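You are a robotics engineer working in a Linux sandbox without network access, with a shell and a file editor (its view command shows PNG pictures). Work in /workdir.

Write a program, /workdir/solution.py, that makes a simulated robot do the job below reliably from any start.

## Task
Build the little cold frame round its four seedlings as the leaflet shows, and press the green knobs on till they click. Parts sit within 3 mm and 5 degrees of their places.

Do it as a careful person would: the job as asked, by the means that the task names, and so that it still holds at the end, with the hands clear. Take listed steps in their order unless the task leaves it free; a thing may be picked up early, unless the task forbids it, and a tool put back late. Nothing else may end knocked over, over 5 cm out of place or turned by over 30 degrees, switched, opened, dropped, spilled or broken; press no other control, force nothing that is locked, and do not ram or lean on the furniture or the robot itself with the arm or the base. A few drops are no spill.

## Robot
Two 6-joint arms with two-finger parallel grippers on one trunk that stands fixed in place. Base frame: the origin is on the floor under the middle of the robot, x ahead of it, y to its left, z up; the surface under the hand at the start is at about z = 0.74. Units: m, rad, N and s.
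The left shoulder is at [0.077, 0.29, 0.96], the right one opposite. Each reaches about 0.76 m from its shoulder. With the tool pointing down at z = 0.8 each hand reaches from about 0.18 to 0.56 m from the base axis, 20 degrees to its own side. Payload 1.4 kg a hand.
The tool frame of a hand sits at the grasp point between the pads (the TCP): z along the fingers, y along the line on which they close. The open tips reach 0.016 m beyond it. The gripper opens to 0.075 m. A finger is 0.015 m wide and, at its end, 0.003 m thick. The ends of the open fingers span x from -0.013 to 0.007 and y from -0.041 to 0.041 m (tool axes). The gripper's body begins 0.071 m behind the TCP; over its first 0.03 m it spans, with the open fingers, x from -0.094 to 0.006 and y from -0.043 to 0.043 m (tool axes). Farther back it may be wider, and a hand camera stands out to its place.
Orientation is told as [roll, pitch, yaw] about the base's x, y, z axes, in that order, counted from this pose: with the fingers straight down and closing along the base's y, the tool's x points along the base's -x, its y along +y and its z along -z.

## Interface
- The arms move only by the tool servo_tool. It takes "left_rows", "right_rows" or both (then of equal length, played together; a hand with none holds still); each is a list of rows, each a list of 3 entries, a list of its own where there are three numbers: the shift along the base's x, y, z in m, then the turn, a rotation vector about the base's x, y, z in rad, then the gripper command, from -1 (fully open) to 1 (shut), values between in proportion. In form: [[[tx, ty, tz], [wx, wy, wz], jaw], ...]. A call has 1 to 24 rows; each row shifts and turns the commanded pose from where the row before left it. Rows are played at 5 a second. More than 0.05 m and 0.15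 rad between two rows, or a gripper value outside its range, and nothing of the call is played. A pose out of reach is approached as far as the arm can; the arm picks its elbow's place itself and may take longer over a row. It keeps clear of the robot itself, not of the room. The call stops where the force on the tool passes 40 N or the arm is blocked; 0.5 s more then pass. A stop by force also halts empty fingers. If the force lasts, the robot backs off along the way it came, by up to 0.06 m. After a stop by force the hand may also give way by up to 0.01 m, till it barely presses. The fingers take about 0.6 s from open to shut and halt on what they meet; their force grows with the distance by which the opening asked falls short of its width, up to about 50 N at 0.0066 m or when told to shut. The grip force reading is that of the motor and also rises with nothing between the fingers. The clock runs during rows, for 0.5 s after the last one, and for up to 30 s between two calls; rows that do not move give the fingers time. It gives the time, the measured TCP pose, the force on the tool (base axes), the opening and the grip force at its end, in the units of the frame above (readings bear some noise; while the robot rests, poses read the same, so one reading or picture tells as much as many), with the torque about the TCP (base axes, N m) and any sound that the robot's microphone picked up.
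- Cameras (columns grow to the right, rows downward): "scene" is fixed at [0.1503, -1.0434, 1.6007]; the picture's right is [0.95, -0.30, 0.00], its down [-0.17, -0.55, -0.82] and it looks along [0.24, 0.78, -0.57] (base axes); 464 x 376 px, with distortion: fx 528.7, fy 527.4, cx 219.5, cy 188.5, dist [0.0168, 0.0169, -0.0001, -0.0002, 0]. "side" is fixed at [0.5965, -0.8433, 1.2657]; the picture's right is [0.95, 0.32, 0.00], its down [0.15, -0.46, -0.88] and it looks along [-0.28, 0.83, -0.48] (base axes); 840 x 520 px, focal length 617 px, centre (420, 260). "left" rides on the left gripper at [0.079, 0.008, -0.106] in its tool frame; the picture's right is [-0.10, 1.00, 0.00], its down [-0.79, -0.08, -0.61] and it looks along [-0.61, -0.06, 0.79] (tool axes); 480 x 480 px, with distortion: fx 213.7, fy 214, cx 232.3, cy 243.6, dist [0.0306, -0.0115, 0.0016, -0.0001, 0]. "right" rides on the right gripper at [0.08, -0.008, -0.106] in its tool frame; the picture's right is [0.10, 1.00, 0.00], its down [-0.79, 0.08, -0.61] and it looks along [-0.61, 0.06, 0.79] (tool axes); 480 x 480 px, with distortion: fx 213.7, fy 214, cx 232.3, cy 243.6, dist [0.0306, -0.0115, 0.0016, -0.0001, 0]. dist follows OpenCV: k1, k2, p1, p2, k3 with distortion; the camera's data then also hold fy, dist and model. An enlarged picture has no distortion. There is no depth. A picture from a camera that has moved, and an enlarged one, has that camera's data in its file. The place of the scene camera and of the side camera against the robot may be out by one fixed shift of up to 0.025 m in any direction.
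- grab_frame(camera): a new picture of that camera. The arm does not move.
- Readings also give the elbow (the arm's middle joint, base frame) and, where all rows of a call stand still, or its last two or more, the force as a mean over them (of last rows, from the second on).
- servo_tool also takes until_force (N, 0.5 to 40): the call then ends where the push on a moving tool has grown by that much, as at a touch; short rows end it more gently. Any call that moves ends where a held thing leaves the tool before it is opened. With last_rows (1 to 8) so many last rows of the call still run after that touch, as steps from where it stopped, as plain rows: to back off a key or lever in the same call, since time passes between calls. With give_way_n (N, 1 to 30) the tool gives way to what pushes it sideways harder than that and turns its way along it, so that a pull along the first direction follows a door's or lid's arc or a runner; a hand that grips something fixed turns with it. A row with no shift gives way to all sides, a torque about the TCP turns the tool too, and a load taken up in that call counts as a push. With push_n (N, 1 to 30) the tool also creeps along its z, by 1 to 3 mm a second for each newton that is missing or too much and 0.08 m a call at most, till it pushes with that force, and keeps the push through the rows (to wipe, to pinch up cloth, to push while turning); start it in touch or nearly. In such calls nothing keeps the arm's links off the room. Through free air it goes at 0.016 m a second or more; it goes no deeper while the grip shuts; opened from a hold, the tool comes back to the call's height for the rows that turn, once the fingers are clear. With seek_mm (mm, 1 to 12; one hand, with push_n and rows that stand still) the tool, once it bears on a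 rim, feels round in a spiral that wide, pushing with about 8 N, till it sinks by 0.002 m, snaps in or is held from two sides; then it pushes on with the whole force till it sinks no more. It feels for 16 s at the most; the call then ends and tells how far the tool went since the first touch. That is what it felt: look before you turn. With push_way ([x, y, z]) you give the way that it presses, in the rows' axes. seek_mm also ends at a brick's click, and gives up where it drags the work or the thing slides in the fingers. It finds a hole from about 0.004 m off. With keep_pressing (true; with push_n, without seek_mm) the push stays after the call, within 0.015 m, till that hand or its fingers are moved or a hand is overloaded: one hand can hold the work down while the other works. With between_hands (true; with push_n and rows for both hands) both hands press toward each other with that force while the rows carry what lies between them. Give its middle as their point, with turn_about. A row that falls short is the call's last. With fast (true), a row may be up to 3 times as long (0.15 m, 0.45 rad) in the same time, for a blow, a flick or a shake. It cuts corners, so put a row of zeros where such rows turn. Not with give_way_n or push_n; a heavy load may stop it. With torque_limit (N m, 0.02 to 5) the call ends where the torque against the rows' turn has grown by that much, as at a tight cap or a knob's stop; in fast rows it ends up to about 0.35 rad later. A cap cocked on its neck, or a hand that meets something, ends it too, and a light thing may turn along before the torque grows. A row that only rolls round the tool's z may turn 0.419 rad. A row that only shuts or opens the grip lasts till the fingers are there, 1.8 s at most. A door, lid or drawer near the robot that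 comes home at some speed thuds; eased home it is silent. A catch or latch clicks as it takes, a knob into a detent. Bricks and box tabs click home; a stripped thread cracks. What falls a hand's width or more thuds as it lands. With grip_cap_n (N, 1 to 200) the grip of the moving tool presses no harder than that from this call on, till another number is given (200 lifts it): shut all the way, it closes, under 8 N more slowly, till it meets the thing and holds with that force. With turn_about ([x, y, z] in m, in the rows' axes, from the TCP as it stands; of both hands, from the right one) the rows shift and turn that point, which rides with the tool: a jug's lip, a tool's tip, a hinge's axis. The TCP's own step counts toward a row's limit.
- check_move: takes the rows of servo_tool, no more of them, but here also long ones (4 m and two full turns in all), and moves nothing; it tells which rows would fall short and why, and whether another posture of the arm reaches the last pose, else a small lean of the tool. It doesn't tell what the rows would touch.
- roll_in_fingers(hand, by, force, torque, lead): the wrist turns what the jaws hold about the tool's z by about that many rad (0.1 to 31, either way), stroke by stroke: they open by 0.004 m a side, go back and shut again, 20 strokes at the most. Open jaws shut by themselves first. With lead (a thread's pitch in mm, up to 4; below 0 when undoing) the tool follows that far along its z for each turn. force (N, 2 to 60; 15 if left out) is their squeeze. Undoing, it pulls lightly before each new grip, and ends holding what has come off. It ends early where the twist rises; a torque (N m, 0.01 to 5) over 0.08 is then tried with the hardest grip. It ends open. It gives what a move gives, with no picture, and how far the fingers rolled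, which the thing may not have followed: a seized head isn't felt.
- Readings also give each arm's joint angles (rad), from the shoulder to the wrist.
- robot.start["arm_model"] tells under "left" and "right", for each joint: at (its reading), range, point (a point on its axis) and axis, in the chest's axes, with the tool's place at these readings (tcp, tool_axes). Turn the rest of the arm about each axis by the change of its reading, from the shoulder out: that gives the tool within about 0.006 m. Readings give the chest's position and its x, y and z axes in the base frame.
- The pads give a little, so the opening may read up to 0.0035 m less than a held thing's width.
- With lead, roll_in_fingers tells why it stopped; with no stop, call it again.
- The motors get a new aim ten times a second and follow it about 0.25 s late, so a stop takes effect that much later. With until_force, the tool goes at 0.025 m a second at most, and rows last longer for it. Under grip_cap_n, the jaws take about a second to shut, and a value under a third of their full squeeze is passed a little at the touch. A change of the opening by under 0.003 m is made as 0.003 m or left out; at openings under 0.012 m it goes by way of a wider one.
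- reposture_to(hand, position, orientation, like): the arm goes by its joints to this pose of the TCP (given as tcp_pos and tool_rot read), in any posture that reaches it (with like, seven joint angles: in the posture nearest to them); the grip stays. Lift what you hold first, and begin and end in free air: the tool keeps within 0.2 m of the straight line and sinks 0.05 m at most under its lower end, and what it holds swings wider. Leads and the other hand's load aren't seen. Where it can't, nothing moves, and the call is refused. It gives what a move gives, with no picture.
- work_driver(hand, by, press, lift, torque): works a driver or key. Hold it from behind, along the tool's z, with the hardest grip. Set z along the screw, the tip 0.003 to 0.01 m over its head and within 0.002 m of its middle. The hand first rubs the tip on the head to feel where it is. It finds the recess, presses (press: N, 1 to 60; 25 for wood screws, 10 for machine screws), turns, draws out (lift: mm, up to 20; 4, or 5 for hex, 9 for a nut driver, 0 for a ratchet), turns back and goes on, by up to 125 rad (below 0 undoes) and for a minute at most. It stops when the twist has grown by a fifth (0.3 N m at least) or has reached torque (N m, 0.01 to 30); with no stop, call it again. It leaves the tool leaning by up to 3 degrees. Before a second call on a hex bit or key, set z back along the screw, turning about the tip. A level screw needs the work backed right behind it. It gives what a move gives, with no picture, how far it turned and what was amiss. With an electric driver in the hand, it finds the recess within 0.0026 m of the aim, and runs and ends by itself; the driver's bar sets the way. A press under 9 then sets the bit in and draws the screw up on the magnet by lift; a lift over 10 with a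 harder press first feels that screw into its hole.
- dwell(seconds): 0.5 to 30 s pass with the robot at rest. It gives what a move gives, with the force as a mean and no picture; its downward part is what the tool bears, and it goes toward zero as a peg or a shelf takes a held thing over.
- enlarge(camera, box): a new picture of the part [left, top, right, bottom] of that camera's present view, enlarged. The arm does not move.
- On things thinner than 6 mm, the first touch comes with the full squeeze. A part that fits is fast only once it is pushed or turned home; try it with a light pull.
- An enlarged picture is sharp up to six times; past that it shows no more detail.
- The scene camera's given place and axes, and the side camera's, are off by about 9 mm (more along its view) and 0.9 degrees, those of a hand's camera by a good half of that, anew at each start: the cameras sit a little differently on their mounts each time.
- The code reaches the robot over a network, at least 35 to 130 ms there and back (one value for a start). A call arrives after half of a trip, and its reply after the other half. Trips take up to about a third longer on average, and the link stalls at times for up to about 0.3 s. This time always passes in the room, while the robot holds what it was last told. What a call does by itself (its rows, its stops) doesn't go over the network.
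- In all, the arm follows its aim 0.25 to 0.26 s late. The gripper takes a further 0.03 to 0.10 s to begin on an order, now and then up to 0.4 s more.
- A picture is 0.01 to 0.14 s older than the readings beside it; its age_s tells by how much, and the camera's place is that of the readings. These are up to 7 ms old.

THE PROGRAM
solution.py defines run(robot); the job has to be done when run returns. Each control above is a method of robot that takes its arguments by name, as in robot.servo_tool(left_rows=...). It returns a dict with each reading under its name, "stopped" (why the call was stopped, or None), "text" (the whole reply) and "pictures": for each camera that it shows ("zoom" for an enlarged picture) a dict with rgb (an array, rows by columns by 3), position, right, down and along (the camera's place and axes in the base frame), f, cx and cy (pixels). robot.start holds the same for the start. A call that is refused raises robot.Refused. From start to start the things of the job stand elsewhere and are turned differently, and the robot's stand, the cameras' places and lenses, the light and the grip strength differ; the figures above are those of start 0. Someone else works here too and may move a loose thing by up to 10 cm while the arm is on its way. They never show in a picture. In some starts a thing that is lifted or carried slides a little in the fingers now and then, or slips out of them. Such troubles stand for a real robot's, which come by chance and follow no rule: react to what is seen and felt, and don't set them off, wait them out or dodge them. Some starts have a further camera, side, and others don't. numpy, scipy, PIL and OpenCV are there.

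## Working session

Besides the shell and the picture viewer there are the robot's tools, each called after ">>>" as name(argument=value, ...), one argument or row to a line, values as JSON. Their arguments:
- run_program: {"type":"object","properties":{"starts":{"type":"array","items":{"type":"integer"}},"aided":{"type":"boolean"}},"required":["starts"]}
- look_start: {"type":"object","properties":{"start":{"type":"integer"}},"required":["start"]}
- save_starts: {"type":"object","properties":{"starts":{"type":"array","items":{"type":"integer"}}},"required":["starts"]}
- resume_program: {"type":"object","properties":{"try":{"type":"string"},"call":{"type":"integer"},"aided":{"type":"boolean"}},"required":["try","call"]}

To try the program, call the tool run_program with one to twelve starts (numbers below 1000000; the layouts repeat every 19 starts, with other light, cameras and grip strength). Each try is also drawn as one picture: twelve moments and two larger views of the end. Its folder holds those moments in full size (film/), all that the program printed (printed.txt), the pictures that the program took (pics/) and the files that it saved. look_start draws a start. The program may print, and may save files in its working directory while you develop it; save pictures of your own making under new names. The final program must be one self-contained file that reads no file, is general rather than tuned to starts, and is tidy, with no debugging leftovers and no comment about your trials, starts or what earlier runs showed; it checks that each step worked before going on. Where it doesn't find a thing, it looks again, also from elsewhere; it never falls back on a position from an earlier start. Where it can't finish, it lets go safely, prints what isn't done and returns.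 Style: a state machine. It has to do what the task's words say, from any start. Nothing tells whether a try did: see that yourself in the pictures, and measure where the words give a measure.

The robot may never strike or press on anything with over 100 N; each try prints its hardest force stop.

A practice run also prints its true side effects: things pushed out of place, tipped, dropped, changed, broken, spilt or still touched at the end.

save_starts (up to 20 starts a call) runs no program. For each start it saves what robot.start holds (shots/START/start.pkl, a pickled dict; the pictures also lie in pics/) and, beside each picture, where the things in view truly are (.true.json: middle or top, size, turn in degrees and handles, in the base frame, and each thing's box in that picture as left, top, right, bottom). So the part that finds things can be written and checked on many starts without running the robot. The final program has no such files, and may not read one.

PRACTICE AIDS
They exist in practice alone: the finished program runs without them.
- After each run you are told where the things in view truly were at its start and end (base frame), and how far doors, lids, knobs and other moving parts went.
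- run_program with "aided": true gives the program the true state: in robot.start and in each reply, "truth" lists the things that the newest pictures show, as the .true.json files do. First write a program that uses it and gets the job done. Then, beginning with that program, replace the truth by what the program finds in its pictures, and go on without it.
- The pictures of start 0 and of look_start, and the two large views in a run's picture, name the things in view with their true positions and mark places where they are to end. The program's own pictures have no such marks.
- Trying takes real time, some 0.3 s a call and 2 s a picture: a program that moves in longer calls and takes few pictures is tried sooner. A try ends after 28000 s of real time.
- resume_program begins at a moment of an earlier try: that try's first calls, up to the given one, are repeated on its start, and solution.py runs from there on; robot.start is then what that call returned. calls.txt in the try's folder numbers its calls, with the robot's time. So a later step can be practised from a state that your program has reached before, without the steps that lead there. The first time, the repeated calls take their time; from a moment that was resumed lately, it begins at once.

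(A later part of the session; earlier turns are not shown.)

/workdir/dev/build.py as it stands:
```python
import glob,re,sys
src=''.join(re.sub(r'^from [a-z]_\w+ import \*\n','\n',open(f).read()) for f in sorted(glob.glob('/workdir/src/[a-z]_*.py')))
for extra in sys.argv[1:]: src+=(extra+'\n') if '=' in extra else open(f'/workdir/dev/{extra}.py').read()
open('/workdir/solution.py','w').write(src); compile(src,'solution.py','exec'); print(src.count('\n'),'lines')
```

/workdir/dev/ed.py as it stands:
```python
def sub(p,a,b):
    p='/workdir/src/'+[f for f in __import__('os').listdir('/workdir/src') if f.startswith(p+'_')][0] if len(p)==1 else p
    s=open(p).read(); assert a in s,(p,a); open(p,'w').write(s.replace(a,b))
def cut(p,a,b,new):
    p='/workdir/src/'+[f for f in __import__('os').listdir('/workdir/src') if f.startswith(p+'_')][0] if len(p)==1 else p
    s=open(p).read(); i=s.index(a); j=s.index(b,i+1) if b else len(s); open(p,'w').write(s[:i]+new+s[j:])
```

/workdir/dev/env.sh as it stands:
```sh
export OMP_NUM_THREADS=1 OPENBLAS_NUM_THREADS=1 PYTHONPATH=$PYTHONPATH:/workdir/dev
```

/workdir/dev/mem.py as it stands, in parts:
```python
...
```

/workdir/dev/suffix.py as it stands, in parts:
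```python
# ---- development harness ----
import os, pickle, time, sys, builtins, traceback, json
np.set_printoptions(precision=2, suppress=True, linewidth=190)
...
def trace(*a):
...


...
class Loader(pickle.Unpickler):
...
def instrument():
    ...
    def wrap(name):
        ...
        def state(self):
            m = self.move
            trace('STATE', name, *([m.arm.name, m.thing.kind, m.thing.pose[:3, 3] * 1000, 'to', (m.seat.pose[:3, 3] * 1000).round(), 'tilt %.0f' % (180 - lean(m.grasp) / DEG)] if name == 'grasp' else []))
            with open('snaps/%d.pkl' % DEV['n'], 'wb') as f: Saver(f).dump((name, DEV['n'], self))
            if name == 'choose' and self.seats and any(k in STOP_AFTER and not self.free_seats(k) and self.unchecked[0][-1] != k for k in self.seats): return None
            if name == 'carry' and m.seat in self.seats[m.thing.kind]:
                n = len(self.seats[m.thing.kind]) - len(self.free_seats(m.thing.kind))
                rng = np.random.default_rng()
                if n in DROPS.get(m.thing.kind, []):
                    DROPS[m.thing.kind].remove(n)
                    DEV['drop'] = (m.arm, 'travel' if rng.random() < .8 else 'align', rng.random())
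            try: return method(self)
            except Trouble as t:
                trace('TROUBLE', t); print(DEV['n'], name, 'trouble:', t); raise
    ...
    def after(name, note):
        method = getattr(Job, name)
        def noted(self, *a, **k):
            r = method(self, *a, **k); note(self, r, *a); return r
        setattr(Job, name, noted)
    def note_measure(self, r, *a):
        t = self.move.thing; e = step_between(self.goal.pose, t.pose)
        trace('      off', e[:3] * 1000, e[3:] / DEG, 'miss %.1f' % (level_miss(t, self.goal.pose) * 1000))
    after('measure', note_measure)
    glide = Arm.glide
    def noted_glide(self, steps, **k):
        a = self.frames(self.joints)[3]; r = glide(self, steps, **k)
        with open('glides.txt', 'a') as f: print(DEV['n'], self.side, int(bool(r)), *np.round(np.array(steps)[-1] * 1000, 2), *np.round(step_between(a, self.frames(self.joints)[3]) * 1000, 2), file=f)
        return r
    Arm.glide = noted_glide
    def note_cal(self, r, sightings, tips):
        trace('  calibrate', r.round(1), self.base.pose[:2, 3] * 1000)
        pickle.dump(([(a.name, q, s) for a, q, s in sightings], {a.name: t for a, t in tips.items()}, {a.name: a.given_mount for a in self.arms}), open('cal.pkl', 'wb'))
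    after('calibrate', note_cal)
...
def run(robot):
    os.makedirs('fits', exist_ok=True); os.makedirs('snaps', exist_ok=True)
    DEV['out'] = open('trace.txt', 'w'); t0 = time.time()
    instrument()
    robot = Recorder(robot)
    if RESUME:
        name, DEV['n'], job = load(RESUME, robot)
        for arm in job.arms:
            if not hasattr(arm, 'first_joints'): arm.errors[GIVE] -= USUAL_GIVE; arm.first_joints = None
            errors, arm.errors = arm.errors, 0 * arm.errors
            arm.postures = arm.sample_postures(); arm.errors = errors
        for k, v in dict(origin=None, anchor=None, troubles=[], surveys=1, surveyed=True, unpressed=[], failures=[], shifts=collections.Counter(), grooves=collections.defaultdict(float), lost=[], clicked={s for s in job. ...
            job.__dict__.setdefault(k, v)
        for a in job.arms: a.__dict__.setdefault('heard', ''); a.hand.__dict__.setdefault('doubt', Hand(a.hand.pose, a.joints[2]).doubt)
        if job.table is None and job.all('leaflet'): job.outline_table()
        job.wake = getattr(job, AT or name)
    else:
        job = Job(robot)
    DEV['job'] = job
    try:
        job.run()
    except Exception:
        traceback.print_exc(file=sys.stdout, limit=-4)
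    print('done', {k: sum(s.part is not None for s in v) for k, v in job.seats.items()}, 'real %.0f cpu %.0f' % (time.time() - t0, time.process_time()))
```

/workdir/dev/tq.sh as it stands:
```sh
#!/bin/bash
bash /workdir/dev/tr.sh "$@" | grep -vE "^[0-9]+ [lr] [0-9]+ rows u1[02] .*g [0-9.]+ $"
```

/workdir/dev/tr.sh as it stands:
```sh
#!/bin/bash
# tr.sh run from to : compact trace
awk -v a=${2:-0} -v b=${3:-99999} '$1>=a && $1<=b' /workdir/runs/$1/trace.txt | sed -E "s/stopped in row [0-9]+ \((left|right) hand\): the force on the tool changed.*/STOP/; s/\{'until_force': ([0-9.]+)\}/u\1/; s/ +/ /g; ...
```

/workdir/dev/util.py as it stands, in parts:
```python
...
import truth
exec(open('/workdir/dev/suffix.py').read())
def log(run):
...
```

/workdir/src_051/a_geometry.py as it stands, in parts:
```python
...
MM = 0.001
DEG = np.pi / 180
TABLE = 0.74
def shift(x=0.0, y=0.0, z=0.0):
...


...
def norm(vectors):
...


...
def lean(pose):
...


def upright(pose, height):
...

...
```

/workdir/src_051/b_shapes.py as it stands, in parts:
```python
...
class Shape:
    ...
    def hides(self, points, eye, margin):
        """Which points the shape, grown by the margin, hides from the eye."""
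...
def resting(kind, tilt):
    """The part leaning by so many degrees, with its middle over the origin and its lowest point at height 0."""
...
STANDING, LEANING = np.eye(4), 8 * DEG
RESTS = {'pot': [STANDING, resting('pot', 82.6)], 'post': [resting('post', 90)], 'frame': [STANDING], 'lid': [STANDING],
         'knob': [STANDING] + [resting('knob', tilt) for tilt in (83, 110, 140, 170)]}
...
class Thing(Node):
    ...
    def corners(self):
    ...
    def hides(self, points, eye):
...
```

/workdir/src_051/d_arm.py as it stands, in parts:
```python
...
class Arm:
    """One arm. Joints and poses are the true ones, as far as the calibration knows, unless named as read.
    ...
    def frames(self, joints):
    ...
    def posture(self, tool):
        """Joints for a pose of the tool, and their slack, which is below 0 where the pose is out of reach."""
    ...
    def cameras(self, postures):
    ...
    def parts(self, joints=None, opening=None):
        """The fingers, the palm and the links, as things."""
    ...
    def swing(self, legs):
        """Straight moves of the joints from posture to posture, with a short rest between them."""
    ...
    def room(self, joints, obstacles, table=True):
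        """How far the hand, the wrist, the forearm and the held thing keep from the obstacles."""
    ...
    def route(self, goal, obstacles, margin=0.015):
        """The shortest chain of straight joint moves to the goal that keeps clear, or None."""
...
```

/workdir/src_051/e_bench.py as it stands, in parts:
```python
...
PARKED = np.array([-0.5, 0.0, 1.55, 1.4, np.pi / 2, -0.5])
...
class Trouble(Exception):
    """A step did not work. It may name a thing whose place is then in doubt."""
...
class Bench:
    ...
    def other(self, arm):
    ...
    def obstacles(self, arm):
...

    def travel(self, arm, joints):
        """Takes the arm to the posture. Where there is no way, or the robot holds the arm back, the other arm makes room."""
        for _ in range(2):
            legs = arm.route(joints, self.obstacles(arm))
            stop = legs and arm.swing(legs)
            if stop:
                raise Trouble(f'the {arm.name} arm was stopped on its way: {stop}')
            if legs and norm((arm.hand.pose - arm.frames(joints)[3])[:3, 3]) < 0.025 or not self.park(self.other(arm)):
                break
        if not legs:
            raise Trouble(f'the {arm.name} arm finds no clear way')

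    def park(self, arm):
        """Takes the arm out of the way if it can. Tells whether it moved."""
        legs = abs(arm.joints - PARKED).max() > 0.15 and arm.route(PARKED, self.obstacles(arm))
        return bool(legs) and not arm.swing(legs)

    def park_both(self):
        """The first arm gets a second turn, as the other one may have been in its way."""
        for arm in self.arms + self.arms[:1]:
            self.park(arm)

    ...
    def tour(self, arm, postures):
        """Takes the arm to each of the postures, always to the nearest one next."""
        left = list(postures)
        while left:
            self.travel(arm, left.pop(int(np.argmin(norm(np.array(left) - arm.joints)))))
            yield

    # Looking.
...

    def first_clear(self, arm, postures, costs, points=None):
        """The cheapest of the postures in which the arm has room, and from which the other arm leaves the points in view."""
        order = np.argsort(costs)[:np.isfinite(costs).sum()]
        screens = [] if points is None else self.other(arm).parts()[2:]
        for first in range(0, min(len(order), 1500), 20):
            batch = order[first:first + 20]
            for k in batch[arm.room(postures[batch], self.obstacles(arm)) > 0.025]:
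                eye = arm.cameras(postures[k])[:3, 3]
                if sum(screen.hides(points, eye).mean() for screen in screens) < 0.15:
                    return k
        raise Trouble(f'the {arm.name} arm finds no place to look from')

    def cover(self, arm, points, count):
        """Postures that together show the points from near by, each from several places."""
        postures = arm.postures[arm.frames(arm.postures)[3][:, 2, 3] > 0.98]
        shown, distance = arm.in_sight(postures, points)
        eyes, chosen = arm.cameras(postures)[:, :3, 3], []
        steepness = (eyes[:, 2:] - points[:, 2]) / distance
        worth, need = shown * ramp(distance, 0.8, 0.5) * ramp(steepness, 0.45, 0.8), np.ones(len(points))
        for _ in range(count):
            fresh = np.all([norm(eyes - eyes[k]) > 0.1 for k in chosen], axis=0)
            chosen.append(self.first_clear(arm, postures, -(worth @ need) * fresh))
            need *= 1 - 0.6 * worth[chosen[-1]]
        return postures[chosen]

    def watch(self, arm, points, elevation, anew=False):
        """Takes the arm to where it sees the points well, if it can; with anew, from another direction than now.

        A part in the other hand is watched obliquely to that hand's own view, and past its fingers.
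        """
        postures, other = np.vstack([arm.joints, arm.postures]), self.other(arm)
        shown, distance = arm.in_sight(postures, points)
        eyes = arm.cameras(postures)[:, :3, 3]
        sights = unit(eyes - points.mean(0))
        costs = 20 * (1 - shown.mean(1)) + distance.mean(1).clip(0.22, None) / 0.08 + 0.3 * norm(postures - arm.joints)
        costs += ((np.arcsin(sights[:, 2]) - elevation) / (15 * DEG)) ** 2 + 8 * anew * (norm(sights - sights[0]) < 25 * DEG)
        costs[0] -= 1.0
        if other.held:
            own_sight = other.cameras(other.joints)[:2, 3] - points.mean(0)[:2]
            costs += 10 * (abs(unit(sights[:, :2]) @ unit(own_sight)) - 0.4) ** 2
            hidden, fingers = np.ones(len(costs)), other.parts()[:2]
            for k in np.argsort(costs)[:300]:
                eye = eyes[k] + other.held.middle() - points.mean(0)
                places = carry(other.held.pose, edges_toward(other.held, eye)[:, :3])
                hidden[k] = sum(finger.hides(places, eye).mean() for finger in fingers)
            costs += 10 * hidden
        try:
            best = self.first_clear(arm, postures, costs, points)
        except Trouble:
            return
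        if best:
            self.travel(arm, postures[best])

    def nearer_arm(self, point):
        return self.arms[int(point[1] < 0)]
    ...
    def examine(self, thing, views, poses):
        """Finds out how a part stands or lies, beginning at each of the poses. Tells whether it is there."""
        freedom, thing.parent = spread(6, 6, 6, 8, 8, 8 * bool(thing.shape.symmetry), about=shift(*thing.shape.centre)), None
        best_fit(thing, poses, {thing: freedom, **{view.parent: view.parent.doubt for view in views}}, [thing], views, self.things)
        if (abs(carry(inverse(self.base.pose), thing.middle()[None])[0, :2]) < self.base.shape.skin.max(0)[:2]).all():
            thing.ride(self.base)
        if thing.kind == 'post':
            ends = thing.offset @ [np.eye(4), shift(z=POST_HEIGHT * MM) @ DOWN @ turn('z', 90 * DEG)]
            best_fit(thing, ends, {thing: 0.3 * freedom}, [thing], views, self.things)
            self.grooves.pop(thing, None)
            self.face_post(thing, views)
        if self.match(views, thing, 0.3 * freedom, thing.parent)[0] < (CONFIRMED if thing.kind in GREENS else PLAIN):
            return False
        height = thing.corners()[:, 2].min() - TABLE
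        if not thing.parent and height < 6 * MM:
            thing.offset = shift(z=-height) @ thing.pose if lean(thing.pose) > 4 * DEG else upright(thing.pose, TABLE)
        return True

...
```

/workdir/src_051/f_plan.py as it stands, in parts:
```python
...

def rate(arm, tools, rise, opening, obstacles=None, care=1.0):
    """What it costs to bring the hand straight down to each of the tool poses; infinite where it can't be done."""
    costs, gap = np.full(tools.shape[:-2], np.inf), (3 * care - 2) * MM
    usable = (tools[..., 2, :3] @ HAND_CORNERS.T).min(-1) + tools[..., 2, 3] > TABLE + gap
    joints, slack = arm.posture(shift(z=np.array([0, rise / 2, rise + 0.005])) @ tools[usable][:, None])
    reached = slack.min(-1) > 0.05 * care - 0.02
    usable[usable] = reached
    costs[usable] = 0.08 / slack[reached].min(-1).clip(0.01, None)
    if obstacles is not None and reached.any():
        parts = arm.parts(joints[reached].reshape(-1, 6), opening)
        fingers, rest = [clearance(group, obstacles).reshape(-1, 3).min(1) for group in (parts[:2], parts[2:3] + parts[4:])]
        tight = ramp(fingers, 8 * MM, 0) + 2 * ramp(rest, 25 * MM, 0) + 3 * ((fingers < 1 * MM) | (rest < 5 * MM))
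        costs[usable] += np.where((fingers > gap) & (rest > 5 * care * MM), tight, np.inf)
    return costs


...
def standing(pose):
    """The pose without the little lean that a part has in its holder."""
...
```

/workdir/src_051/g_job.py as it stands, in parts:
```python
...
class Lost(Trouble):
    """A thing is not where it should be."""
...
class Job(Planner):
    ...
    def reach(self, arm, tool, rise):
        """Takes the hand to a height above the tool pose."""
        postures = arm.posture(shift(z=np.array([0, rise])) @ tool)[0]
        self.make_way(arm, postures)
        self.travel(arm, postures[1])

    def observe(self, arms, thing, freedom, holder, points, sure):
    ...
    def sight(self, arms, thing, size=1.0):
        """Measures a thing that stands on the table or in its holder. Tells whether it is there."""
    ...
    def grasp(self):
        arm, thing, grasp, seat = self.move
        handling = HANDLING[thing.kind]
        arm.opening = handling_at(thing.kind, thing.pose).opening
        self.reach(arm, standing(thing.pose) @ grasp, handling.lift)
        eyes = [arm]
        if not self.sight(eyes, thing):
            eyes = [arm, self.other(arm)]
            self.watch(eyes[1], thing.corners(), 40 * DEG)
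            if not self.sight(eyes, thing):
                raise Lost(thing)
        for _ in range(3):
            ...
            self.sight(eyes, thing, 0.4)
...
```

```bash
cd /workdir/dev; . ./env.sh; cat > /tmp/e.py <<'E'
from ed import *
sub('f',"""    costs, gap = np.full(tools.shape[:-2], np.inf), (3 * care - 2) * MM
""","""    costs, gap = np.full(tools.shape[:-2], np.inf), (3 * care - 2) * MM
    if costs.size > BATCH:
        batches = np.array_split(tools.reshape(-1, 4, 4), costs.size // BATCH + 1)
        return np.concatenate([rate(arm, batch, rise, opening, obstacles, care) for batch in batches]).reshape(costs.shape)
""")
sub('f',"""

def rate(arm,""","""

BATCH = 1500


def rate(arm,""")
cut('e',"    def travel(self","    def park_both",'''    def travel(self, arm, joints):
        """Takes the arm to the posture. Tells whether there is a way.

        Where there is none, or the robot holds the arm back, the other arm makes room if it can.
        """
        for _ in range(2):
            legs = arm.route(joints, self.obstacles(arm))
            stop = legs and arm.swing(legs)
            if stop:
                raise Trouble(f'the {arm.name} arm was stopped on its way: {stop}')
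            if legs and norm((arm.hand.pose - arm.frames(joints)[3])[:3, 3]) < 0.025 or not self.park(self.other(arm)):
                break
        return bool(legs)

    def park(self, arm):
        """Takes an arm that holds nothing out of the way, if it can. Tells whether it moved."""
        legs = not arm.held and abs(arm.joints - PARKED).max() > 0.15 and arm.route(PARKED, self.obstacles(arm))
        return bool(legs) and not arm.swing(legs)

''')
sub('e','''        """Takes the arm to each of the postures, always to the nearest one next."""
        left = list(postures)
        while left:
            self.travel(arm, left.pop(int(np.argmin(norm(np.array(left) - arm.joints)))))
            yield
''','''        """Takes the arm to each of the postures that it can get to, always to the nearest one next."""
        left = list(postures)
        while left:
            if self.travel(arm, left.pop(int(np.argmin(norm(np.array(left) - arm.joints))))):
                yield
''')
cut('e',"    def first_clear(self","    def cover(self",'''    def clear_ones(self, arm, postures, costs, points=None):
        """The postures in which the arm has room, and from which the other arm leaves the points in view; the cheapest first."""
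        order = np.argsort(costs)[:np.isfinite(costs).sum()]
        screens = [] if points is None else self.other(arm).parts()[2:]
        for first in range(0, min(len(order), 1500), 20):
            batch = order[first:first + 20]
            for k in batch[arm.room(postures[batch], self.obstacles(arm)) > 0.025]:
                eye = arm.cameras(postures[k])[:3, 3]
                if sum(screen.hides(points, eye).mean() for screen in screens) < 0.15:
                    yield k

    def first_clear(self, arm, postures, costs):
        for k in self.clear_ones(arm, postures, costs):
            return k
        raise Trouble(f'the {arm.name} arm finds no place to look from')

''')
sub('e','''        try:
            best = self.first_clear(arm, postures, costs, points)
        except Trouble:
            return
        if best:
            self.travel(arm, postures[best])
''','''        for k in itertools.islice(self.clear_ones(arm, postures, costs, points), 4):
            if k == 0 or self.travel(arm, postures[k]):
                return
''')
sub('g','''            if not self.sight(eyes, thing):
                raise Lost(thing)
        for _ in range(3):''','''            if not self.sight(eyes, thing):
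                raise Lost(thing)
            self.reach(arm, standing(thing.pose) @ grasp, handling.lift)
        for _ in range(3):''')
sub('g','''        self.travel(arm, postures[1])
''','''        if not self.travel(arm, postures[1]):
            raise Trouble(f'the {arm.name} arm finds no clear way')
''')
sub('b',"'post': [resting('post', 90)], 'frame'","'post': [resting('post', 90), resting('post', 0)], 'frame'")
sub('e',"""            thing.offset = shift(z=-height) @ thing.pose if lean(thing.pose) > 4 * DEG else upright(thing.pose, TABLE)
        return True""","""            thing.offset = thing.pose if lean(thing.pose) > 4 * DEG else upright(thing.pose, TABLE)
            thing.offset = shift(z=TABLE - thing.corners()[:, 2].min()) @ thing.pose
        return True""")
sub('e',"""        height = thing.corners()[:, 2].min() - TABLE
        if not thing.parent and height < 6 * MM:""","""        if not thing.parent and thing.corners()[:, 2].min() < TABLE + 6 * MM:""")
s='/workdir/dev/suffix.py'
sub(s,"""    glide = Arm.glide
""","""    def note_travel(self, r, arm, joints):
        d = norm((arm.hand.pose - arm.frames(joints)[3])[:3, 3])
        if not r or d > .025: trace('  TRAVEL', arm.name, sys._getframe(2).f_code.co_name, r, 'short %.0f' % (d * 1000))
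    after('travel', note_travel)
    after('park', lambda self, r, arm: sys._getframe(2).f_code.co_name == 'travel' and trace('  PARK by travel', arm.name, r, bool(arm.held)))
    glide = Arm.glide
""")
sub(s,"'real %.0f cpu %.0f' % (time.time() - t0, time.process_time()))","'cpu %.0f mem %d' % (time.process_time(), resource.getrusage(resource.RUSAGE_SELF).ru_maxrss >> 10))")
sub(s,"traceback, json","traceback, json, resource")
sub(s,"trace('STATE', name, *(","trace('STATE', name, *(['mem', resource.getrusage(resource.RUSAGE_SELF).ru_maxrss >> 10] if name == 'choose' else []), *(")
E
python /tmp/e.py; python build.py suffix; python mem.py
```

```text
2479 lines
loaded 152
slide 152 2.6137537956237793
right pot g35 -> [ 330. -180.  740.] L0 400 4.230013132095337 28
```

>>> run_program(
  starts=[99,121,122,124,130,131,132,133],
)

```text
start 99: the program ran to its end; ended at 1100 s after 920 calls; force stops 0; side effects: none; picture: runs/052_start99/film.png
truly, at the start (base frame, m): frame base middle [0.495, -0.064, 0.751], turned 170.0 degrees; potted seedling middle [0.29, -0.175, 0.776], turned 77.0 degrees; potted seedling middle [0.412, -0.44, 0.776], turned 84.0 degrees; potted seedling middle [0.589, -0.512, 0.776], turned 102.0 degrees; potted seedling middle [0.471, -0.286, 0.776], turned -92.0 degrees; corner post middle [0.54, -0.211, 0.814], turned 180.0 degrees; corner post middle [0.54, -0.267, 0.814], turned 90.0 degrees; corner post middle [0.54, -0.323, 0.814], turned 180.0 degrees; corner post middle [0.54, -0.379, 0.814], turned 90.0 degrees; short pane middle [0.492, 0.261, 0.791], turned -87.0 degrees; short pane middle [0.532, 0.263, 0.791], turned -87.0 degrees; long pane middle [0.572, 0.265, 0.791], turned -87.0 degrees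; long pane middle [0.612, 0.267, 0.791], turned -87.0 degrees; top frame middle [0.374, 0.246, 0.748], turned -89.0 degrees; frame lid middle [0.363, -0.278, 0.755], turned -64.0 degrees; frame lid middle [0.315, -0.446, 0.755], turned -8.0 degrees
truly, at the end (base frame, m): frame base middle [0.46, -0.047, 0.751], turned 170.0 degrees; potted seedling middle [0.496, -0.084, 0.788], turned 7.0 degrees; potted seedling middle [0.505, -0.025, 0.788], turned 164.0 degrees; potted seedling middle [0.415, -0.069, 0.788], turned 152.0 degrees; potted seedling middle [0.424, -0.01, 0.788], turned -57.0 degrees; corner post middle [0.565, 0.001, 0.814], turned 170.0 degrees; corner post middle [0.355, -0.095, 0.814], turned -11.0 degrees; corner post middle [0.377, 0.033, 0.814], turned -100.0 degrees; corner post middle [0.542, -0.128, 0.814], turned 80.0 degrees; short pane middle [0.554, -0.064, 0.807], turned -100.0 degrees; short pane middle [0.367, -0.031, 0.807], turned -99.0 degrees; long pane middle [0.449, -0.112, 0.807], turned -10.0 degrees; long pane middle [0.472, 0.017, 0.807], turned -10.0 degrees; top frame middle [0.46, -0.048, 0.862], turned 170.0 degrees; frame lid middle [0.417, -0.039, 0.88], turned -10.0 degrees; frame lid middle [0.503, -0.055, 0.88], turned -10.0 degrees
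done {'pot': 4, 'post': 4, 'short pane': 2, 'long pane': 2, 'frame': 1, 'knob': 4, 'lid': 2} cpu 194 mem 547

start 121: the program ran to its end; ended at 843 s after 760 calls; force stops 0; side effects: none; picture: runs/052_start121/film.png
truly, at the start (base frame, m): frame base middle [0.357, 0.051, 0.751], turned -84.0 degrees; potted seedling middle [0.224, -0.137, 0.776], turned 93.0 degrees; potted seedling middle [0.662, -0.294, 0.776], turned -33.0 degrees; potted seedling middle [0.393, -0.26, 0.776], turned -38.0 degrees; potted seedling middle [0.35, -0.405, 0.776], turned 34.0 degrees; corner post middle [0.502, -0.137, 0.814], turned 177.0 degrees; corner post middle [0.499, -0.193, 0.814], turned 87.0 degrees; corner post middle [0.496, -0.249, 0.814], turned 177.0 degrees; corner post middle [0.494, -0.305, 0.814], turned 87.0 degrees; short pane middle [0.434, 0.313, 0.791], turned -95.0 degrees; short pane middle [0.474, 0.31, 0.791], turned -95.0 degrees; long pane middle [0.514, 0.306, 0.791], turned -95.0 degrees; long pane middle [0.554, 0.303, 0.791], turned -95.0 degrees; top frame middle [0.298, 0.351, 0.748], turned -96.0 degrees; frame lid middle [0.363, -0.15, 0.755], turned -53.0 degrees; frame lid middle [0.261, -0.294, 0.755], turned -109.0 degrees
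truly, at the end (base frame, m): frame base middle [0.357, 0.051, 0.751], turned -84.0 degrees; potted seedling middle [0.383, 0.095, 0.788], turned 158.0 degrees; potted seedling middle [0.322, 0.091, 0.788], turned -26.0 degrees; potted seedling middle [0.333, 0.007, 0.788], turned -77.0 degrees; potted seedling middle [0.392, 0.013, 0.788], turned 25.0 degrees; corner post middle [0.432, -0.037, 0.814], turned 96.0 degrees; corner post middle [0.303, -0.051, 0.814], turned 6.0 degrees; corner post middle [0.283, 0.139, 0.814], turned -84.0 degrees; corner post middle [0.412, 0.152, 0.814], turned -174.0 degrees; short pane middle [0.368, -0.044, 0.807], turned -174.0 degrees; short pane middle [0.348, 0.145, 0.807], turned -174.0 degrees; long pane middle [0.423, 0.058, 0.807], turned 96.0 degrees; long pane middle [0.293, 0.044, 0.807], turned 96.0 degrees; top frame middle [0.357, 0.051, 0.862], turned -84.0 degrees; frame lid middle [0.362, 0.008, 0.88], turned -84.0 degrees; frame lid middle [0.352, 0.094, 0.88], turned -84.0 degrees
done {'pot': 4, 'post': 4, 'short pane': 2, 'long pane': 2, 'frame': 1, 'knob': 4, 'lid': 2} cpu 124 mem 325

start 122: the program ran to its end; ended at 954 s after 831 calls; force stops 0; side effects: none; picture: runs/052_start122/film.png
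truly, at the start (base frame, m): frame base middle [0.44, 0.17, 0.751], turned -90.0 degrees; potted seedling middle [0.281, -0.294, 0.776], turned 114.0 degrees; potted seedling middle [0.411, -0.307, 0.776], turned 103.0 degrees; potted seedling middle [0.58, 0.183, 0.776], turned -65.0 degrees; potted seedling middle [0.629, -0.28, 0.776], turned 132.0 degrees; corner post middle [0.525, -0.054, 0.814], turned 164.0 degrees; corner post middle [0.51, -0.108, 0.814], turned 74.0 degrees; corner post middle [0.495, -0.162, 0.814], turned 164.0 degrees; corner post middle [0.48, -0.216, 0.814], turned 74.0 degrees; short pane middle [0.475, 0.482, 0.791], turned -95.0 degrees; short pane middle [0.515, 0.479, 0.791], turned -95.0 degrees; long pane middle [0.555, 0.475, 0.791], turned -95.0 degrees; long pane middle [0.594, 0.472, 0.791], turned -95.0 degrees; top frame middle [0.348, 0.446, 0.748], turned -89.0 degrees; frame lid middle [0.31, -0.027, 0.755], turned 22.0 degrees; frame lid middle [0.327, -0.176, 0.755], turned -10.0 degrees
truly, at the end (base frame, m): frame base middle [0.44, 0.17, 0.751], turned -90.0 degrees; potted seedling middle [0.411, 0.212, 0.788], turned 99.0 degrees; potted seedling middle [0.41, 0.127, 0.788], turned -152.0 degrees; potted seedling middle [0.469, 0.213, 0.788], turned -51.0 degrees; potted seedling middle [0.471, 0.129, 0.788], turned -137.0 degrees; corner post middle [0.505, 0.075, 0.814], turned 90.0 degrees; corner post middle [0.505, 0.265, 0.814], turned 180.0 degrees; corner post middle [0.375, 0.265, 0.814], turned -90.0 degrees; corner post middle [0.375, 0.075, 0.814], turned 0.0 degrees; short pane middle [0.441, 0.075, 0.807], turned -180.0 degrees; short pane middle [0.44, 0.264, 0.807], turned 180.0 degrees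; long pane middle [0.505, 0.169, 0.807], turned 90.0 degrees; long pane middle [0.375, 0.169, 0.807], turned 90.0 degrees; top frame middle [0.44, 0.17, 0.862], turned -90.0 degrees; frame lid middle [0.441, 0.126, 0.88], turned 90.0 degrees; frame lid middle [0.439, 0.215, 0.88], turned 90.0 degrees
done {'pot': 4, 'post': 4, 'short pane': 2, 'long pane': 2, 'frame': 1, 'knob': 4, 'lid': 2} cpu 163 mem 406

start 124: the program ran to its end; ended at 1164 s after 968 calls; force stops 0; side effects: none; picture: runs/052_start124/film.png
truly, at the start (base frame, m): frame base middle [0.456, 0.16, 0.751], turned 82.0 degrees; potted seedling middle [0.404, -0.264, 0.776], turned -26.0 degrees; potted seedling middle [0.564, -0.281, 0.776], turned 167.0 degrees; potted seedling middle [0.31, -0.348, 0.776], turned 0.0 degrees; potted seedling middle [0.305, -0.219, 0.776], turned -28.0 degrees; corner post middle [0.559, -0.009, 0.814], turned -178.0 degrees; corner post middle [0.561, -0.065, 0.814], turned 92.0 degrees; corner post middle [0.563, -0.121, 0.814], turned -178.0 degrees; corner post middle [0.564, -0.177, 0.814], turned 92.0 degrees; short pane middle [0.502, 0.417, 0.791], turned -82.0 degrees; short pane middle [0.541, 0.423, 0.791], turned -82.0 degrees; long pane middle [0.581, 0.429, 0.791], turned -82.0 degrees; long pane middle [0.621, 0.435, 0.791], turned -82.0 degrees; top frame middle [0.357, 0.461, 0.748], turned 76.0 degrees; frame lid middle [0.347, -0.035, 0.755], turned -92.0 degrees; frame lid middle [0.391, -0.128, 0.755], turned -84.0 degrees
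truly, at the end (base frame, m): frame base middle [0.441, 0.152, 0.751], turned 90.0 degrees; potted seedling middle [0.47, 0.108, 0.788], turned 80.0 degrees; potted seedling middle [0.411, 0.11, 0.788], turned -164.0 degrees; potted seedling middle [0.411, 0.195, 0.788], turned 0.0 degrees; potted seedling middle [0.471, 0.193, 0.788], turned 32.0 degrees; corner post middle [0.506, 0.056, 0.814], turned 90.0 degrees; corner post middle [0.507, 0.246, 0.814], turned 180.0 degrees; corner post middle [0.376, 0.247, 0.814], turned -92.0 degrees; corner post middle [0.376, 0.056, 0.814], turned 0.0 degrees; short pane middle [0.441, 0.056, 0.807], turned -180.0 degrees; short pane middle [0.442, 0.246, 0.807], turned 180.0 degrees; long pane middle [0.376, 0.151, 0.807], turned 90.0 degrees; long pane middle [0.507, 0.151, 0.807], turned 90.0 degrees; top frame middle [0.441, 0.152, 0.862], turned 90.0 degrees; frame lid middle [0.441, 0.196, 0.88], turned -90.0 degrees; frame lid middle [0.441, 0.107, 0.88], turned -90.0 degrees
169 grasp trouble: the pot is not where it should be
done {'pot': 4, 'post': 4, 'short pane': 2, 'long pane': 2, 'frame': 1, 'knob': 4, 'lid': 2} cpu 159 mem 385

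start 130: the program ran to its end; ended at 1095 s after 915 calls; force stops 0; side effects: none; picture: runs/052_start130/film.png
truly, at the start (base frame, m): frame base middle [0.429, 0.036, 0.751], turned -177.0 degrees; potted seedling middle [0.402, -0.134, 0.776], turned -78.0 degrees; potted seedling middle [0.371, -0.323, 0.776], turned -18.0 degrees; potted seedling middle [0.369, -0.226, 0.776], turned 72.0 degrees; potted seedling middle [0.259, -0.411, 0.776], turned 162.0 degrees; corner post middle [0.514, -0.116, 0.814], turned 179.0 degrees; corner post middle [0.513, -0.172, 0.814], turned 89.0 degrees; corner post middle [0.512, -0.228, 0.814], turned 179.0 degrees; corner post middle [0.511, -0.284, 0.814], turned 89.0 degrees; short pane middle [0.432, 0.255, 0.791], turned -92.0 degrees; short pane middle [0.472, 0.254, 0.791], turned -92.0 degrees; long pane middle [0.511, 0.252, 0.791], turned -92.0 degrees; long pane middle [0.551, 0.251, 0.791], turned -92.0 degrees; top frame middle [0.309, 0.309, 0.748], turned -88.0 degrees; frame lid middle [0.268, -0.123, 0.755], turned 84.0 degrees; frame lid middle [0.268, -0.228, 0.755], turned -96.0 degrees
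truly, at the end (base frame, m): frame base middle [0.429, 0.036, 0.751], turned -177.0 degrees; potted seedling middle [0.388, 0.004, 0.788], turned -14.0 degrees; potted seedling middle [0.385, 0.063, 0.788], turned -29.0 degrees; potted seedling middle [0.474, 0.009, 0.788], turned 61.0 degrees; potted seedling middle [0.47, 0.068, 0.788], turned 140.0 degrees; corner post middle [0.52, 0.106, 0.814], turned -177.0 degrees; corner post middle [0.337, -0.034, 0.814], turned 3.0 degrees; corner post middle [0.331, 0.095, 0.814], turned -87.0 degrees; corner post middle [0.527, -0.023, 0.814], turned 93.0 degrees; short pane middle [0.524, 0.041, 0.807], turned -87.0 degrees; short pane middle [0.334, 0.031, 0.807], turned -87.0 degrees; long pane middle [0.433, -0.029, 0.807], turned 3.0 degrees; long pane middle [0.426, 0.1, 0.807], turned 3.0 degrees; top frame middle [0.428, 0.036, 0.862], turned -177.0 degrees; frame lid middle [0.472, 0.039, 0.88], turned 3.0 degrees; frame lid middle [0.383, 0.034, 0.88], turned 3.0 degrees
99 grasp trouble: the lift of the pot was stopped: stopped in row 4 (right hand): the held thing left the tool; the commanded pose is now the measured one
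101 carry trouble: the pot is not where it should be
110 verify trouble: the pot is not where it should be
done {'pot': 4, 'post': 4, 'short pane': 2, 'long pane': 2, 'frame': 1, 'knob': 4, 'lid': 2} cpu 187 mem 523

start 131: the program ran to its end; ended at 1508 s after 1248 calls; force stops 0; side effects: none; picture: runs/052_start131/film.png
truly, at the start (base frame, m): frame base middle [0.489, 0.064, 0.751], turned -89.0 degrees; potted seedling middle [0.554, -0.385, 0.776], turned -47.0 degrees; potted seedling middle [0.461, -0.32, 0.776], turned -139.0 degrees; potted seedling middle [0.665, 0.059, 0.776], turned -13.0 degrees; potted seedling middle [0.37, -0.325, 0.776], turned -151.0 degrees; corner post middle [0.599, -0.104, 0.814], turned -172.0 degrees; corner post middle [0.607, -0.159, 0.814], turned 98.0 degrees; corner post middle [0.614, -0.215, 0.814], turned -172.0 degrees; corner post middle [0.622, -0.27, 0.814], turned 98.0 degrees; short pane middle [0.524, 0.274, 0.791], turned -73.0 degrees; short pane middle [0.562, 0.285, 0.791], turned -73.0 degrees; long pane middle [0.601, 0.297, 0.791], turned -73.0 degrees; long pane middle [0.639, 0.308, 0.791], turned -73.0 degrees; top frame middle [0.382, 0.368, 0.748], turned -95.0 degrees; frame lid middle [0.413, -0.125, 0.755], turned -77.0 degrees; frame lid middle [0.361, -0.227, 0.755], turned -94.0 degrees
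truly, at the end (base frame, m): frame base middle [0.467, 0.064, 0.751], turned -81.0 degrees; potted seedling middle [0.444, 0.019, 0.788], turned 8.0 degrees; potted seedling middle [0.431, 0.101, 0.788], turned -86.0 degrees; potted seedling middle [0.492, 0.11, 0.788], turned -78.0 degrees; potted seedling middle [0.504, 0.026, 0.788], turned -172.0 degrees; corner post middle [0.517, 0.168, 0.814], turned -170.0 degrees; corner post middle [0.418, -0.04, 0.814], turned 9.0 degrees; corner post middle [0.388, 0.148, 0.814], turned -81.0 degrees; corner post middle [0.547, -0.02, 0.814], turned 99.0 degrees; short pane middle [0.483, -0.03, 0.807], turned 9.0 degrees; short pane middle [0.452, 0.158, 0.807], turned 9.0 degrees; long pane middle [0.403, 0.054, 0.807], turned -81.0 degrees; long pane middle [0.532, 0.074, 0.807], turned -81.0 degrees; top frame middle [0.467, 0.063, 0.862], turned -81.0 degrees; frame lid middle [0.413, -0.125, 0.755], turned -77.0 degrees; frame lid middle [0.361, -0.227, 0.755], turned -94.0 degrees
791 insert trouble: the knob does not go in
926 choose trouble: no grasp gets the fallen knob up
959 choose trouble: no grasp gets the fallen knob up
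995 choose trouble: no grasp gets the fallen knob up
1031 choose trouble: no grasp gets the fallen knob up
1067 choose trouble: no grasp gets the fallen knob up
1103 choose trouble: no grasp gets the fallen knob up
1139 choose trouble: no grasp gets the fallen knob up
1175 choose trouble: no grasp gets the fallen knob up
1211 choose trouble: no grasp gets the fallen knob up
1247 choose trouble: no grasp gets the fallen knob up
Stopped, since no grasp gets the fallen knob up.
Not done: 1 x knob, 2 x lid.
done {'pot': 4, 'post': 4, 'short pane': 2, 'long pane': 2, 'frame': 1, 'knob': 3, 'lid': 0} cpu 236 mem 429

start 132: the program ran to its end; ended at 1024 s after 846 calls; force stops 0; side effects: none; picture: runs/052_start132/film.png
truly, at the start (base frame, m): frame base middle [0.443, 0.17, 0.751], turned -75.0 degrees; potted seedling middle [0.689, -0.199, 0.776], turned -45.0 degrees; potted seedling middle [0.427, -0.125, 0.776], turned -27.0 degrees; potted seedling middle [0.561, -0.296, 0.776], turned -134.0 degrees; potted seedling middle [0.339, -0.232, 0.776], turned 58.0 degrees; corner post middle [0.534, -0.02, 0.814], turned 175.0 degrees; corner post middle [0.529, -0.076, 0.814], turned 85.0 degrees; corner post middle [0.524, -0.132, 0.814], turned 175.0 degrees; corner post middle [0.52, -0.187, 0.814], turned 85.0 degrees; short pane middle [0.466, 0.423, 0.791], turned -83.0 degrees; short pane middle [0.505, 0.428, 0.791], turned -83.0 degrees; long pane middle [0.545, 0.432, 0.791], turned -83.0 degrees; long pane middle [0.585, 0.437, 0.791], turned -83.0 degrees; top frame middle [0.33, 0.438, 0.748], turned -91.0 degrees; frame lid middle [0.453, -0.293, 0.755], turned 1.0 degrees; frame lid middle [0.312, -0.101, 0.755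], turned -158.0 degrees
truly, at the end (base frame, m): frame base middle [0.444, 0.17, 0.751], turned -75.0 degrees; potted seedling middle [0.484, 0.138, 0.788], turned 15.0 degrees; potted seedling middle [0.404, 0.202, 0.788], turned 17.0 degrees; potted seedling middle [0.426, 0.123, 0.788], turned -89.0 degrees; potted seedling middle [0.463, 0.218, 0.788], turned 102.0 degrees; corner post middle [0.53, 0.094, 0.814], turned 105.0 degrees; corner post middle [0.404, 0.061, 0.814], turned 15.0 degrees; corner post middle [0.357, 0.246, 0.814], turned -75.0 degrees; corner post middle [0.482, 0.278, 0.814], turned -166.0 degrees; short pane middle [0.467, 0.077, 0.807], turned -165.0 degrees; short pane middle [0.42, 0.262, 0.807], turned -166.0 degrees; long pane middle [0.381, 0.153, 0.807], turned 104.0 degrees; long pane middle [0.507, 0.186, 0.807], turned 105.0 degrees; top frame middle [0.444, 0.17, 0.862], turned -75.0 degrees; frame lid middle [0.455, 0.127, 0.88], turned 104.0 degrees; frame lid middle [0.432, 0.213, 0.88], turned -75.0 degrees
done {'pot': 4, 'post': 4, 'short pane': 2, 'long pane': 2, 'frame': 1, 'knob': 4, 'lid': 2} cpu 144 mem 600

start 133: the program ran to its end; ended at 982 s after 904 calls; force stops 0; side effects: none; picture: runs/052_start133/film.png
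truly, at the start (base frame, m): frame base middle [0.434, 0.069, 0.751], turned -81.0 degrees; potted seedling middle [0.565, -0.408, 0.776], turned 4.0 degrees; potted seedling middle [0.555, -0.266, 0.776], turned 143.0 degrees; potted seedling middle [0.723, -0.251, 0.776], turned -22.0 degrees; potted seedling middle [0.365, -0.383, 0.776], turned 34.0 degrees; corner post middle [0.425, -0.125, 0.814], turned -166.0 degrees; corner post middle [0.438, -0.179, 0.814], turned 104.0 degrees; corner post middle [0.452, -0.234, 0.814], turned -166.0 degrees; corner post middle [0.466, -0.288, 0.814], turned 104.0 degrees; short pane middle [0.516, 0.361, 0.791], turned -91.0 degrees; short pane middle [0.556, 0.36, 0.791], turned -91.0 degrees; long pane middle [0.596, 0.36, 0.791], turned -91.0 degrees; long pane middle [0.636, 0.359, 0.791], turned -91.0 degrees; top frame middle [0.354, 0.36, 0.748], turned -88.0 degrees; frame lid middle [0.301, -0.135, 0.755], turned -85.0 degrees; frame lid middle [0.317, -0.232, 0.755], turned -85.0 degrees
truly, at the end (base frame, m): frame base middle [0.434, 0.069, 0.751], turned -81.0 degrees; potted seedling middle [0.411, 0.022, 0.788], turned 59.0 degrees; potted seedling middle [0.456, 0.116, 0.788], turned -42.0 degrees; potted seedling middle [0.471, 0.032, 0.788], turned 77.0 degrees; potted seedling middle [0.397, 0.105, 0.788], turned 44.0 degrees; corner post middle [0.483, 0.173, 0.814], turned -169.0 degrees; corner post middle [0.514, -0.014, 0.814], turned 99.0 degrees; corner post middle [0.355, 0.152, 0.814], turned -80.0 degrees; corner post middle [0.386, -0.035, 0.814], turned 9.0 degrees; short pane middle [0.451, -0.025, 0.807], turned -171.0 degrees; short pane middle [0.419, 0.162, 0.807], turned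 -171.0 degrees; long pane middle [0.371, 0.059, 0.807], turned 100.0 degrees; long pane middle [0.499, 0.079, 0.807], turned 99.0 degrees; top frame middle [0.435, 0.069, 0.862], turned -81.0 degrees; frame lid middle [0.427, 0.112, 0.88], turned -81.0 degrees; frame lid middle [0.441, 0.025, 0.88], turned -81.0 degrees
done {'pot': 4, 'post': 4, 'short pane': 2, 'long pane': 2, 'frame': 1, 'knob': 4, 'lid': 2} cpu 162 mem 390
```

```bash
cd /workdir/dev; . ./env.sh; grep -n "STATE grasp.*knob" ../runs/052_start131/trace.txt | cut -c1-140; n=$(grep "STATE grasp.*knob" ../runs/052_start131/trace.txt | awk '$1<791{n=$1}END{print n}'); W=130 bash tq.sh 052_start131 $n 795 | head -90; grep -h -E "TRAVEL|PARK by" ../runs/052*/trace.txt | cut -c1-80 | head -30
```

```text
45:  78  109.1 STATE grasp right knob [365.26  11.22 740.  ] to [330. -60. 740.] tilt 20
667: 680  736.1 STATE grasp right knob [337.85  66.73 740.  ] to [548. -16. 870.] tilt 40
788: 825  884.7 STATE grasp left knob [311.79 112.42 740.  ] to [390. 152. 871.] tilt 0
826: 861  930.0 STATE grasp left knob [330.22 -59.57 738.3 ] to [518. 173. 871.] tilt 20
859: 893  971.2 STATE grasp right knob [ 532.36 -178.06  740.  ] to [419. -38. 870.] tilt 20
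680 fit 184 measure frame [0.8 0.76 0.54 0.48 0.71 0.34] base 0.5/0.0 hand 1.2/0.1 hand 0.4/0.1 frame 1.1/0.2
680 off [-0.39 0.72 0.67] [ 0.21 -0.06 0.03] miss 0.9
680 STATE choose mem 429
680 STATE grasp right knob [337.85 66.73 740. ] to [548. -16. 870.] tilt 40
683 fit 185 sight knob [0.65] hand 1.6/0.3 knob 2.7/0.1
686 fit 186 sight knob [0.54] hand 0.4/0.5 knob 0.7/0.0
691 fit 187 sight knob [0.52] hand 1.2/0.4 knob 1.3/0.0
696 fit 188 sight knob [0.56] hand 0.6/0.2 knob 0.6/0.0
697 r 1 rows {'grip_cap_n': 200} at [332.5, 67.8, 766.2] F [-0.2, 1.3, -0.4] w 20.1 g 50.5 
698 STATE carry
699 fit 189 carry knob [0.64] knob 1.3/0.3
701 STATE insert
703 fit 190 measure knob [0.67 0.77 0.83 0. 0. 0. ] frame 1.7/0.1 hand 0.7/0.2 hand 1.2/0.5 knob 1.0/1.4
703 off [ 0.34 -0.01 41.72] [-0.17 0.66 -0.15] miss 0.3
708 fit 191 measure knob [0.66 0.74 0.81 0. 0. 0. ] frame 0.2/0.1 hand 0.3/0.1 hand 1.0/0.5 knob 0.1/0.1
708 off [-0.76 0.99 13.64] [ 0.2 -0. 0.16] miss 1.2
712 fit 192 measure knob [0.66 0.74 0.85 0. 0. 0. ] frame 0.1/0.1 hand 0.3/0.1 hand 1.2/0.5 knob 0.0/0.2
712 off [-0.5 0.4 13.47] [ 0.04 -0.24 0.06] miss 0.6
713 r 1 rows u8 at [546.4, -15.7, 902.8] F [-0.8, -1.1, 2.6] w 20.1 g 50.8 
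715 fit 193 measure knob [0.55 0.79 0.77 0. 0. 0. ] frame 0.5/0.3 hand 2.0/0.4 hand 1.0/0.7 knob 2.3/1.7
715 off [5.55 3.4 8.4 ] [ 1.52 -2.17 -0.19] miss 6.5
718 fit 194 measure knob [0.41 0.67 0.56 0. 0.21 0. ] frame 5.3/0.0 hand 7.3/2.0 hand 2.0/1.8 knob 3.0/3.5
718 off [13.4 6.82 7.33] [ 4.36 -10.43 -0.63] miss 15.0
721 fit 195 measure knob [0.44 0.8 0.52 0. 0. 0. ] frame 5.8/0.2 hand 4.1/1.7 hand 0.4/0.6 knob 2.2/4.6
721 JUMP 196 measure knob [0.65 0.81 0.53 0. 0. 0. ] 5.5/8.0 [553.37 -12.7 878.83] [0.06 0.05 1. ]
721 off [4.4 2.3 8.49] [-3.24 3.61 -0.65] miss 5.0
727 fit 197 measure knob [0.56 0.75 0.79 0. 0. 0. ] frame 2.3/0.7 hand 1.2/0.3 hand 1.5/0.1 knob 2.0/1.8
727 off [ 4.04 3.35 11.53] [ 0.22 -1.2 0.96] miss 5.2
733 fit 198 measure knob [0.6 0.76 0.82 0. 0. 0. ] frame 0.4/0.1 hand 0.7/0.1 hand 1.7/0.3 knob 0.4/0.5
733 off [-3.51 -1.42 11.54] [-0.05 0.14 0.03] miss 3.8
739 fit 199 measure knob [0.57 0.77 0.75 0. 0. 0. ] frame 0.3/0.0 hand 0.3/0.0 hand 0.9/0.2 knob 0.6/0.4
739 off [ 0.71 0.09 16.51] [ 0.38 -0.15 -0.18] miss 0.7
745 fit 200 measure knob [0.56 0.75 0.81 0. 0. 0. ] frame 0.5/0.0 hand 0.4/0.1 hand 0.6/0.3 knob 0.8/1.5
745 off [ 0.66 -0.75 11.77] [ 0.37 -0.9 -0.08] miss 1.0
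751 fit 201 measure knob [0.48 0.75 0.75 0. 0. 0. ] frame 0.1/0.0 hand 0.1/0.0 hand 0.1/0.4 knob 1.3/1.9
751 off [ 0.71 -0.98 15.29] [ 0.39 -1.53 -0.06] miss 1.2
752 r 1 rows u8 at [541.7, -23.1, 903.4] F [0.0, 0.0, 3.1] w 20.1 g 50.9 
754 fit 202 measure knob [0.58 0.78 0.63 0. 0. 0. ] frame 1.3/0.6 hand 1.0/0.2 hand 1.7/0.4 knob 3.7/2.9
754 off [-2. -2.57 9.79] [-0.09 0.05 -0.72] miss 3.3
757 fit 203 measure knob [0.57 0.77 0.84 0. 0. 0. ] frame 1.3/0.5 hand 1.7/0.3 hand 0.9/0.3 knob 0.1/1.0
757 off [-5.77 -3.87 11.43] [-2.14 3.02 -0.4 ] miss 7.0
762 fit 204 measure knob [0.66 0.77 0.73 0. 0. 0. ] frame 0.2/0.0 hand 0.2/0.0 hand 0.4/0.1 knob 1.4/1.7
762 off [-0.34 -0.73 14.45] [-0.95 1.24 0.23] miss 0.8
763 r 1 rows u8 at [546.6, -20.7, 901.3] F [0.0, 0.0, 1.3] w 20.1 g 51.2 
764 r 1 rows u8 at [553.5, -17.2, 900.5] F [-1.8, -2.0, 6.7] w 20.1 g 51.0 
766 fit 205 measure knob [0.58 0.75 0.72 0. 0.23 0. ] frame 6.2/0.4 hand 6.1/1.9 hand 1.1/1.8 knob 1.6/0.2
766 off [5.37 1.83 8.5 ] [ 1.24 -3.35 -0.23] miss 5.7
769 fit 206 measure knob [0.53 0.76 0.65 0. 0.16 0. ] frame 0.5/0.3 hand 3.1/0.7 hand 2.2/2.5 knob 1.1/2.0
769 off [12.89 6.11 7.29] [ 2.31 -7.89 -0.04] miss 14.3
773 fit 207 measure knob [0.61 0.73 0.41 0. 0. 0. ] frame 1.0/0.7 hand 2.7/1.1 hand 1.4/1.3 knob 4.7/5.6
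773 off [4.92 2.26 7.22] [-2.36 0.42 -0.52] miss 5.4
779 fit 208 measure knob [0.6 0.73 0.62 0. 0. 0. ] frame 6.3/0.9 hand 3.1/1.1 hand 1.4/0.1 knob 0.5/0.4
779 off [4.22 1.84 8.79] [-0.86 2.48 0.94] miss 4.6
785 fit 209 measure knob [0.59 0.77 0.67 0. 0. 0. ] frame 0.3/0.1 hand 0.5/0.1 hand 0.4/0.2 knob 0.2/0.9
785 off [ 0.91 0.55 15.37] [ 0.93 -0.86 -0.2 ] miss 1.1
786 r 1 rows u8 at [547.2, -20.3, 901.6] F [-0.7, -0.7, 2.6] w 19.7 g 51.3 
788 fit 210 measure knob [0.67 0.77 0.47 0. 0. 0. ] frame 0.9/0.0 hand 0.7/0.3 hand 2.0/0.3 knob 0.5/2.2
788 off [ 1.15 0.54 11.34] [ 0.64 0.56 -0.25] miss 1.3
791 fit 211 measure knob [0.54 0.78 0.65 0. 0. 0. ] frame 0.6/0.0 hand 0.8/0.3 hand 0.7/0.2 knob 0.9/1.1
791 off [ 0.98 0.39 11.11] [ 1.38 1.54 -0.42] miss 1.1
791 TROUBLE the knob does not go in
791 STATE recover
792 r 1 rows {} at [546.4, -20.2, 902.7] F [-1.0, 0.3, -1.1] w 19.7 g 51.3 
794 r 6 rows u6 at [551.1, -17.8, 901.9] F [-1.2, -0.6, -1.2] w 19.7 g 51.2 STOP
795 r 1 rows {} at [551.3, -17.6, 902.3] F [-1.4, -0.7, 0.1] w 37.7 g 0.1 [('heard', 'thud')]
 356  474.6   PARK by travel right False True
 356  474.6   TRAVEL left watch True short 114
```

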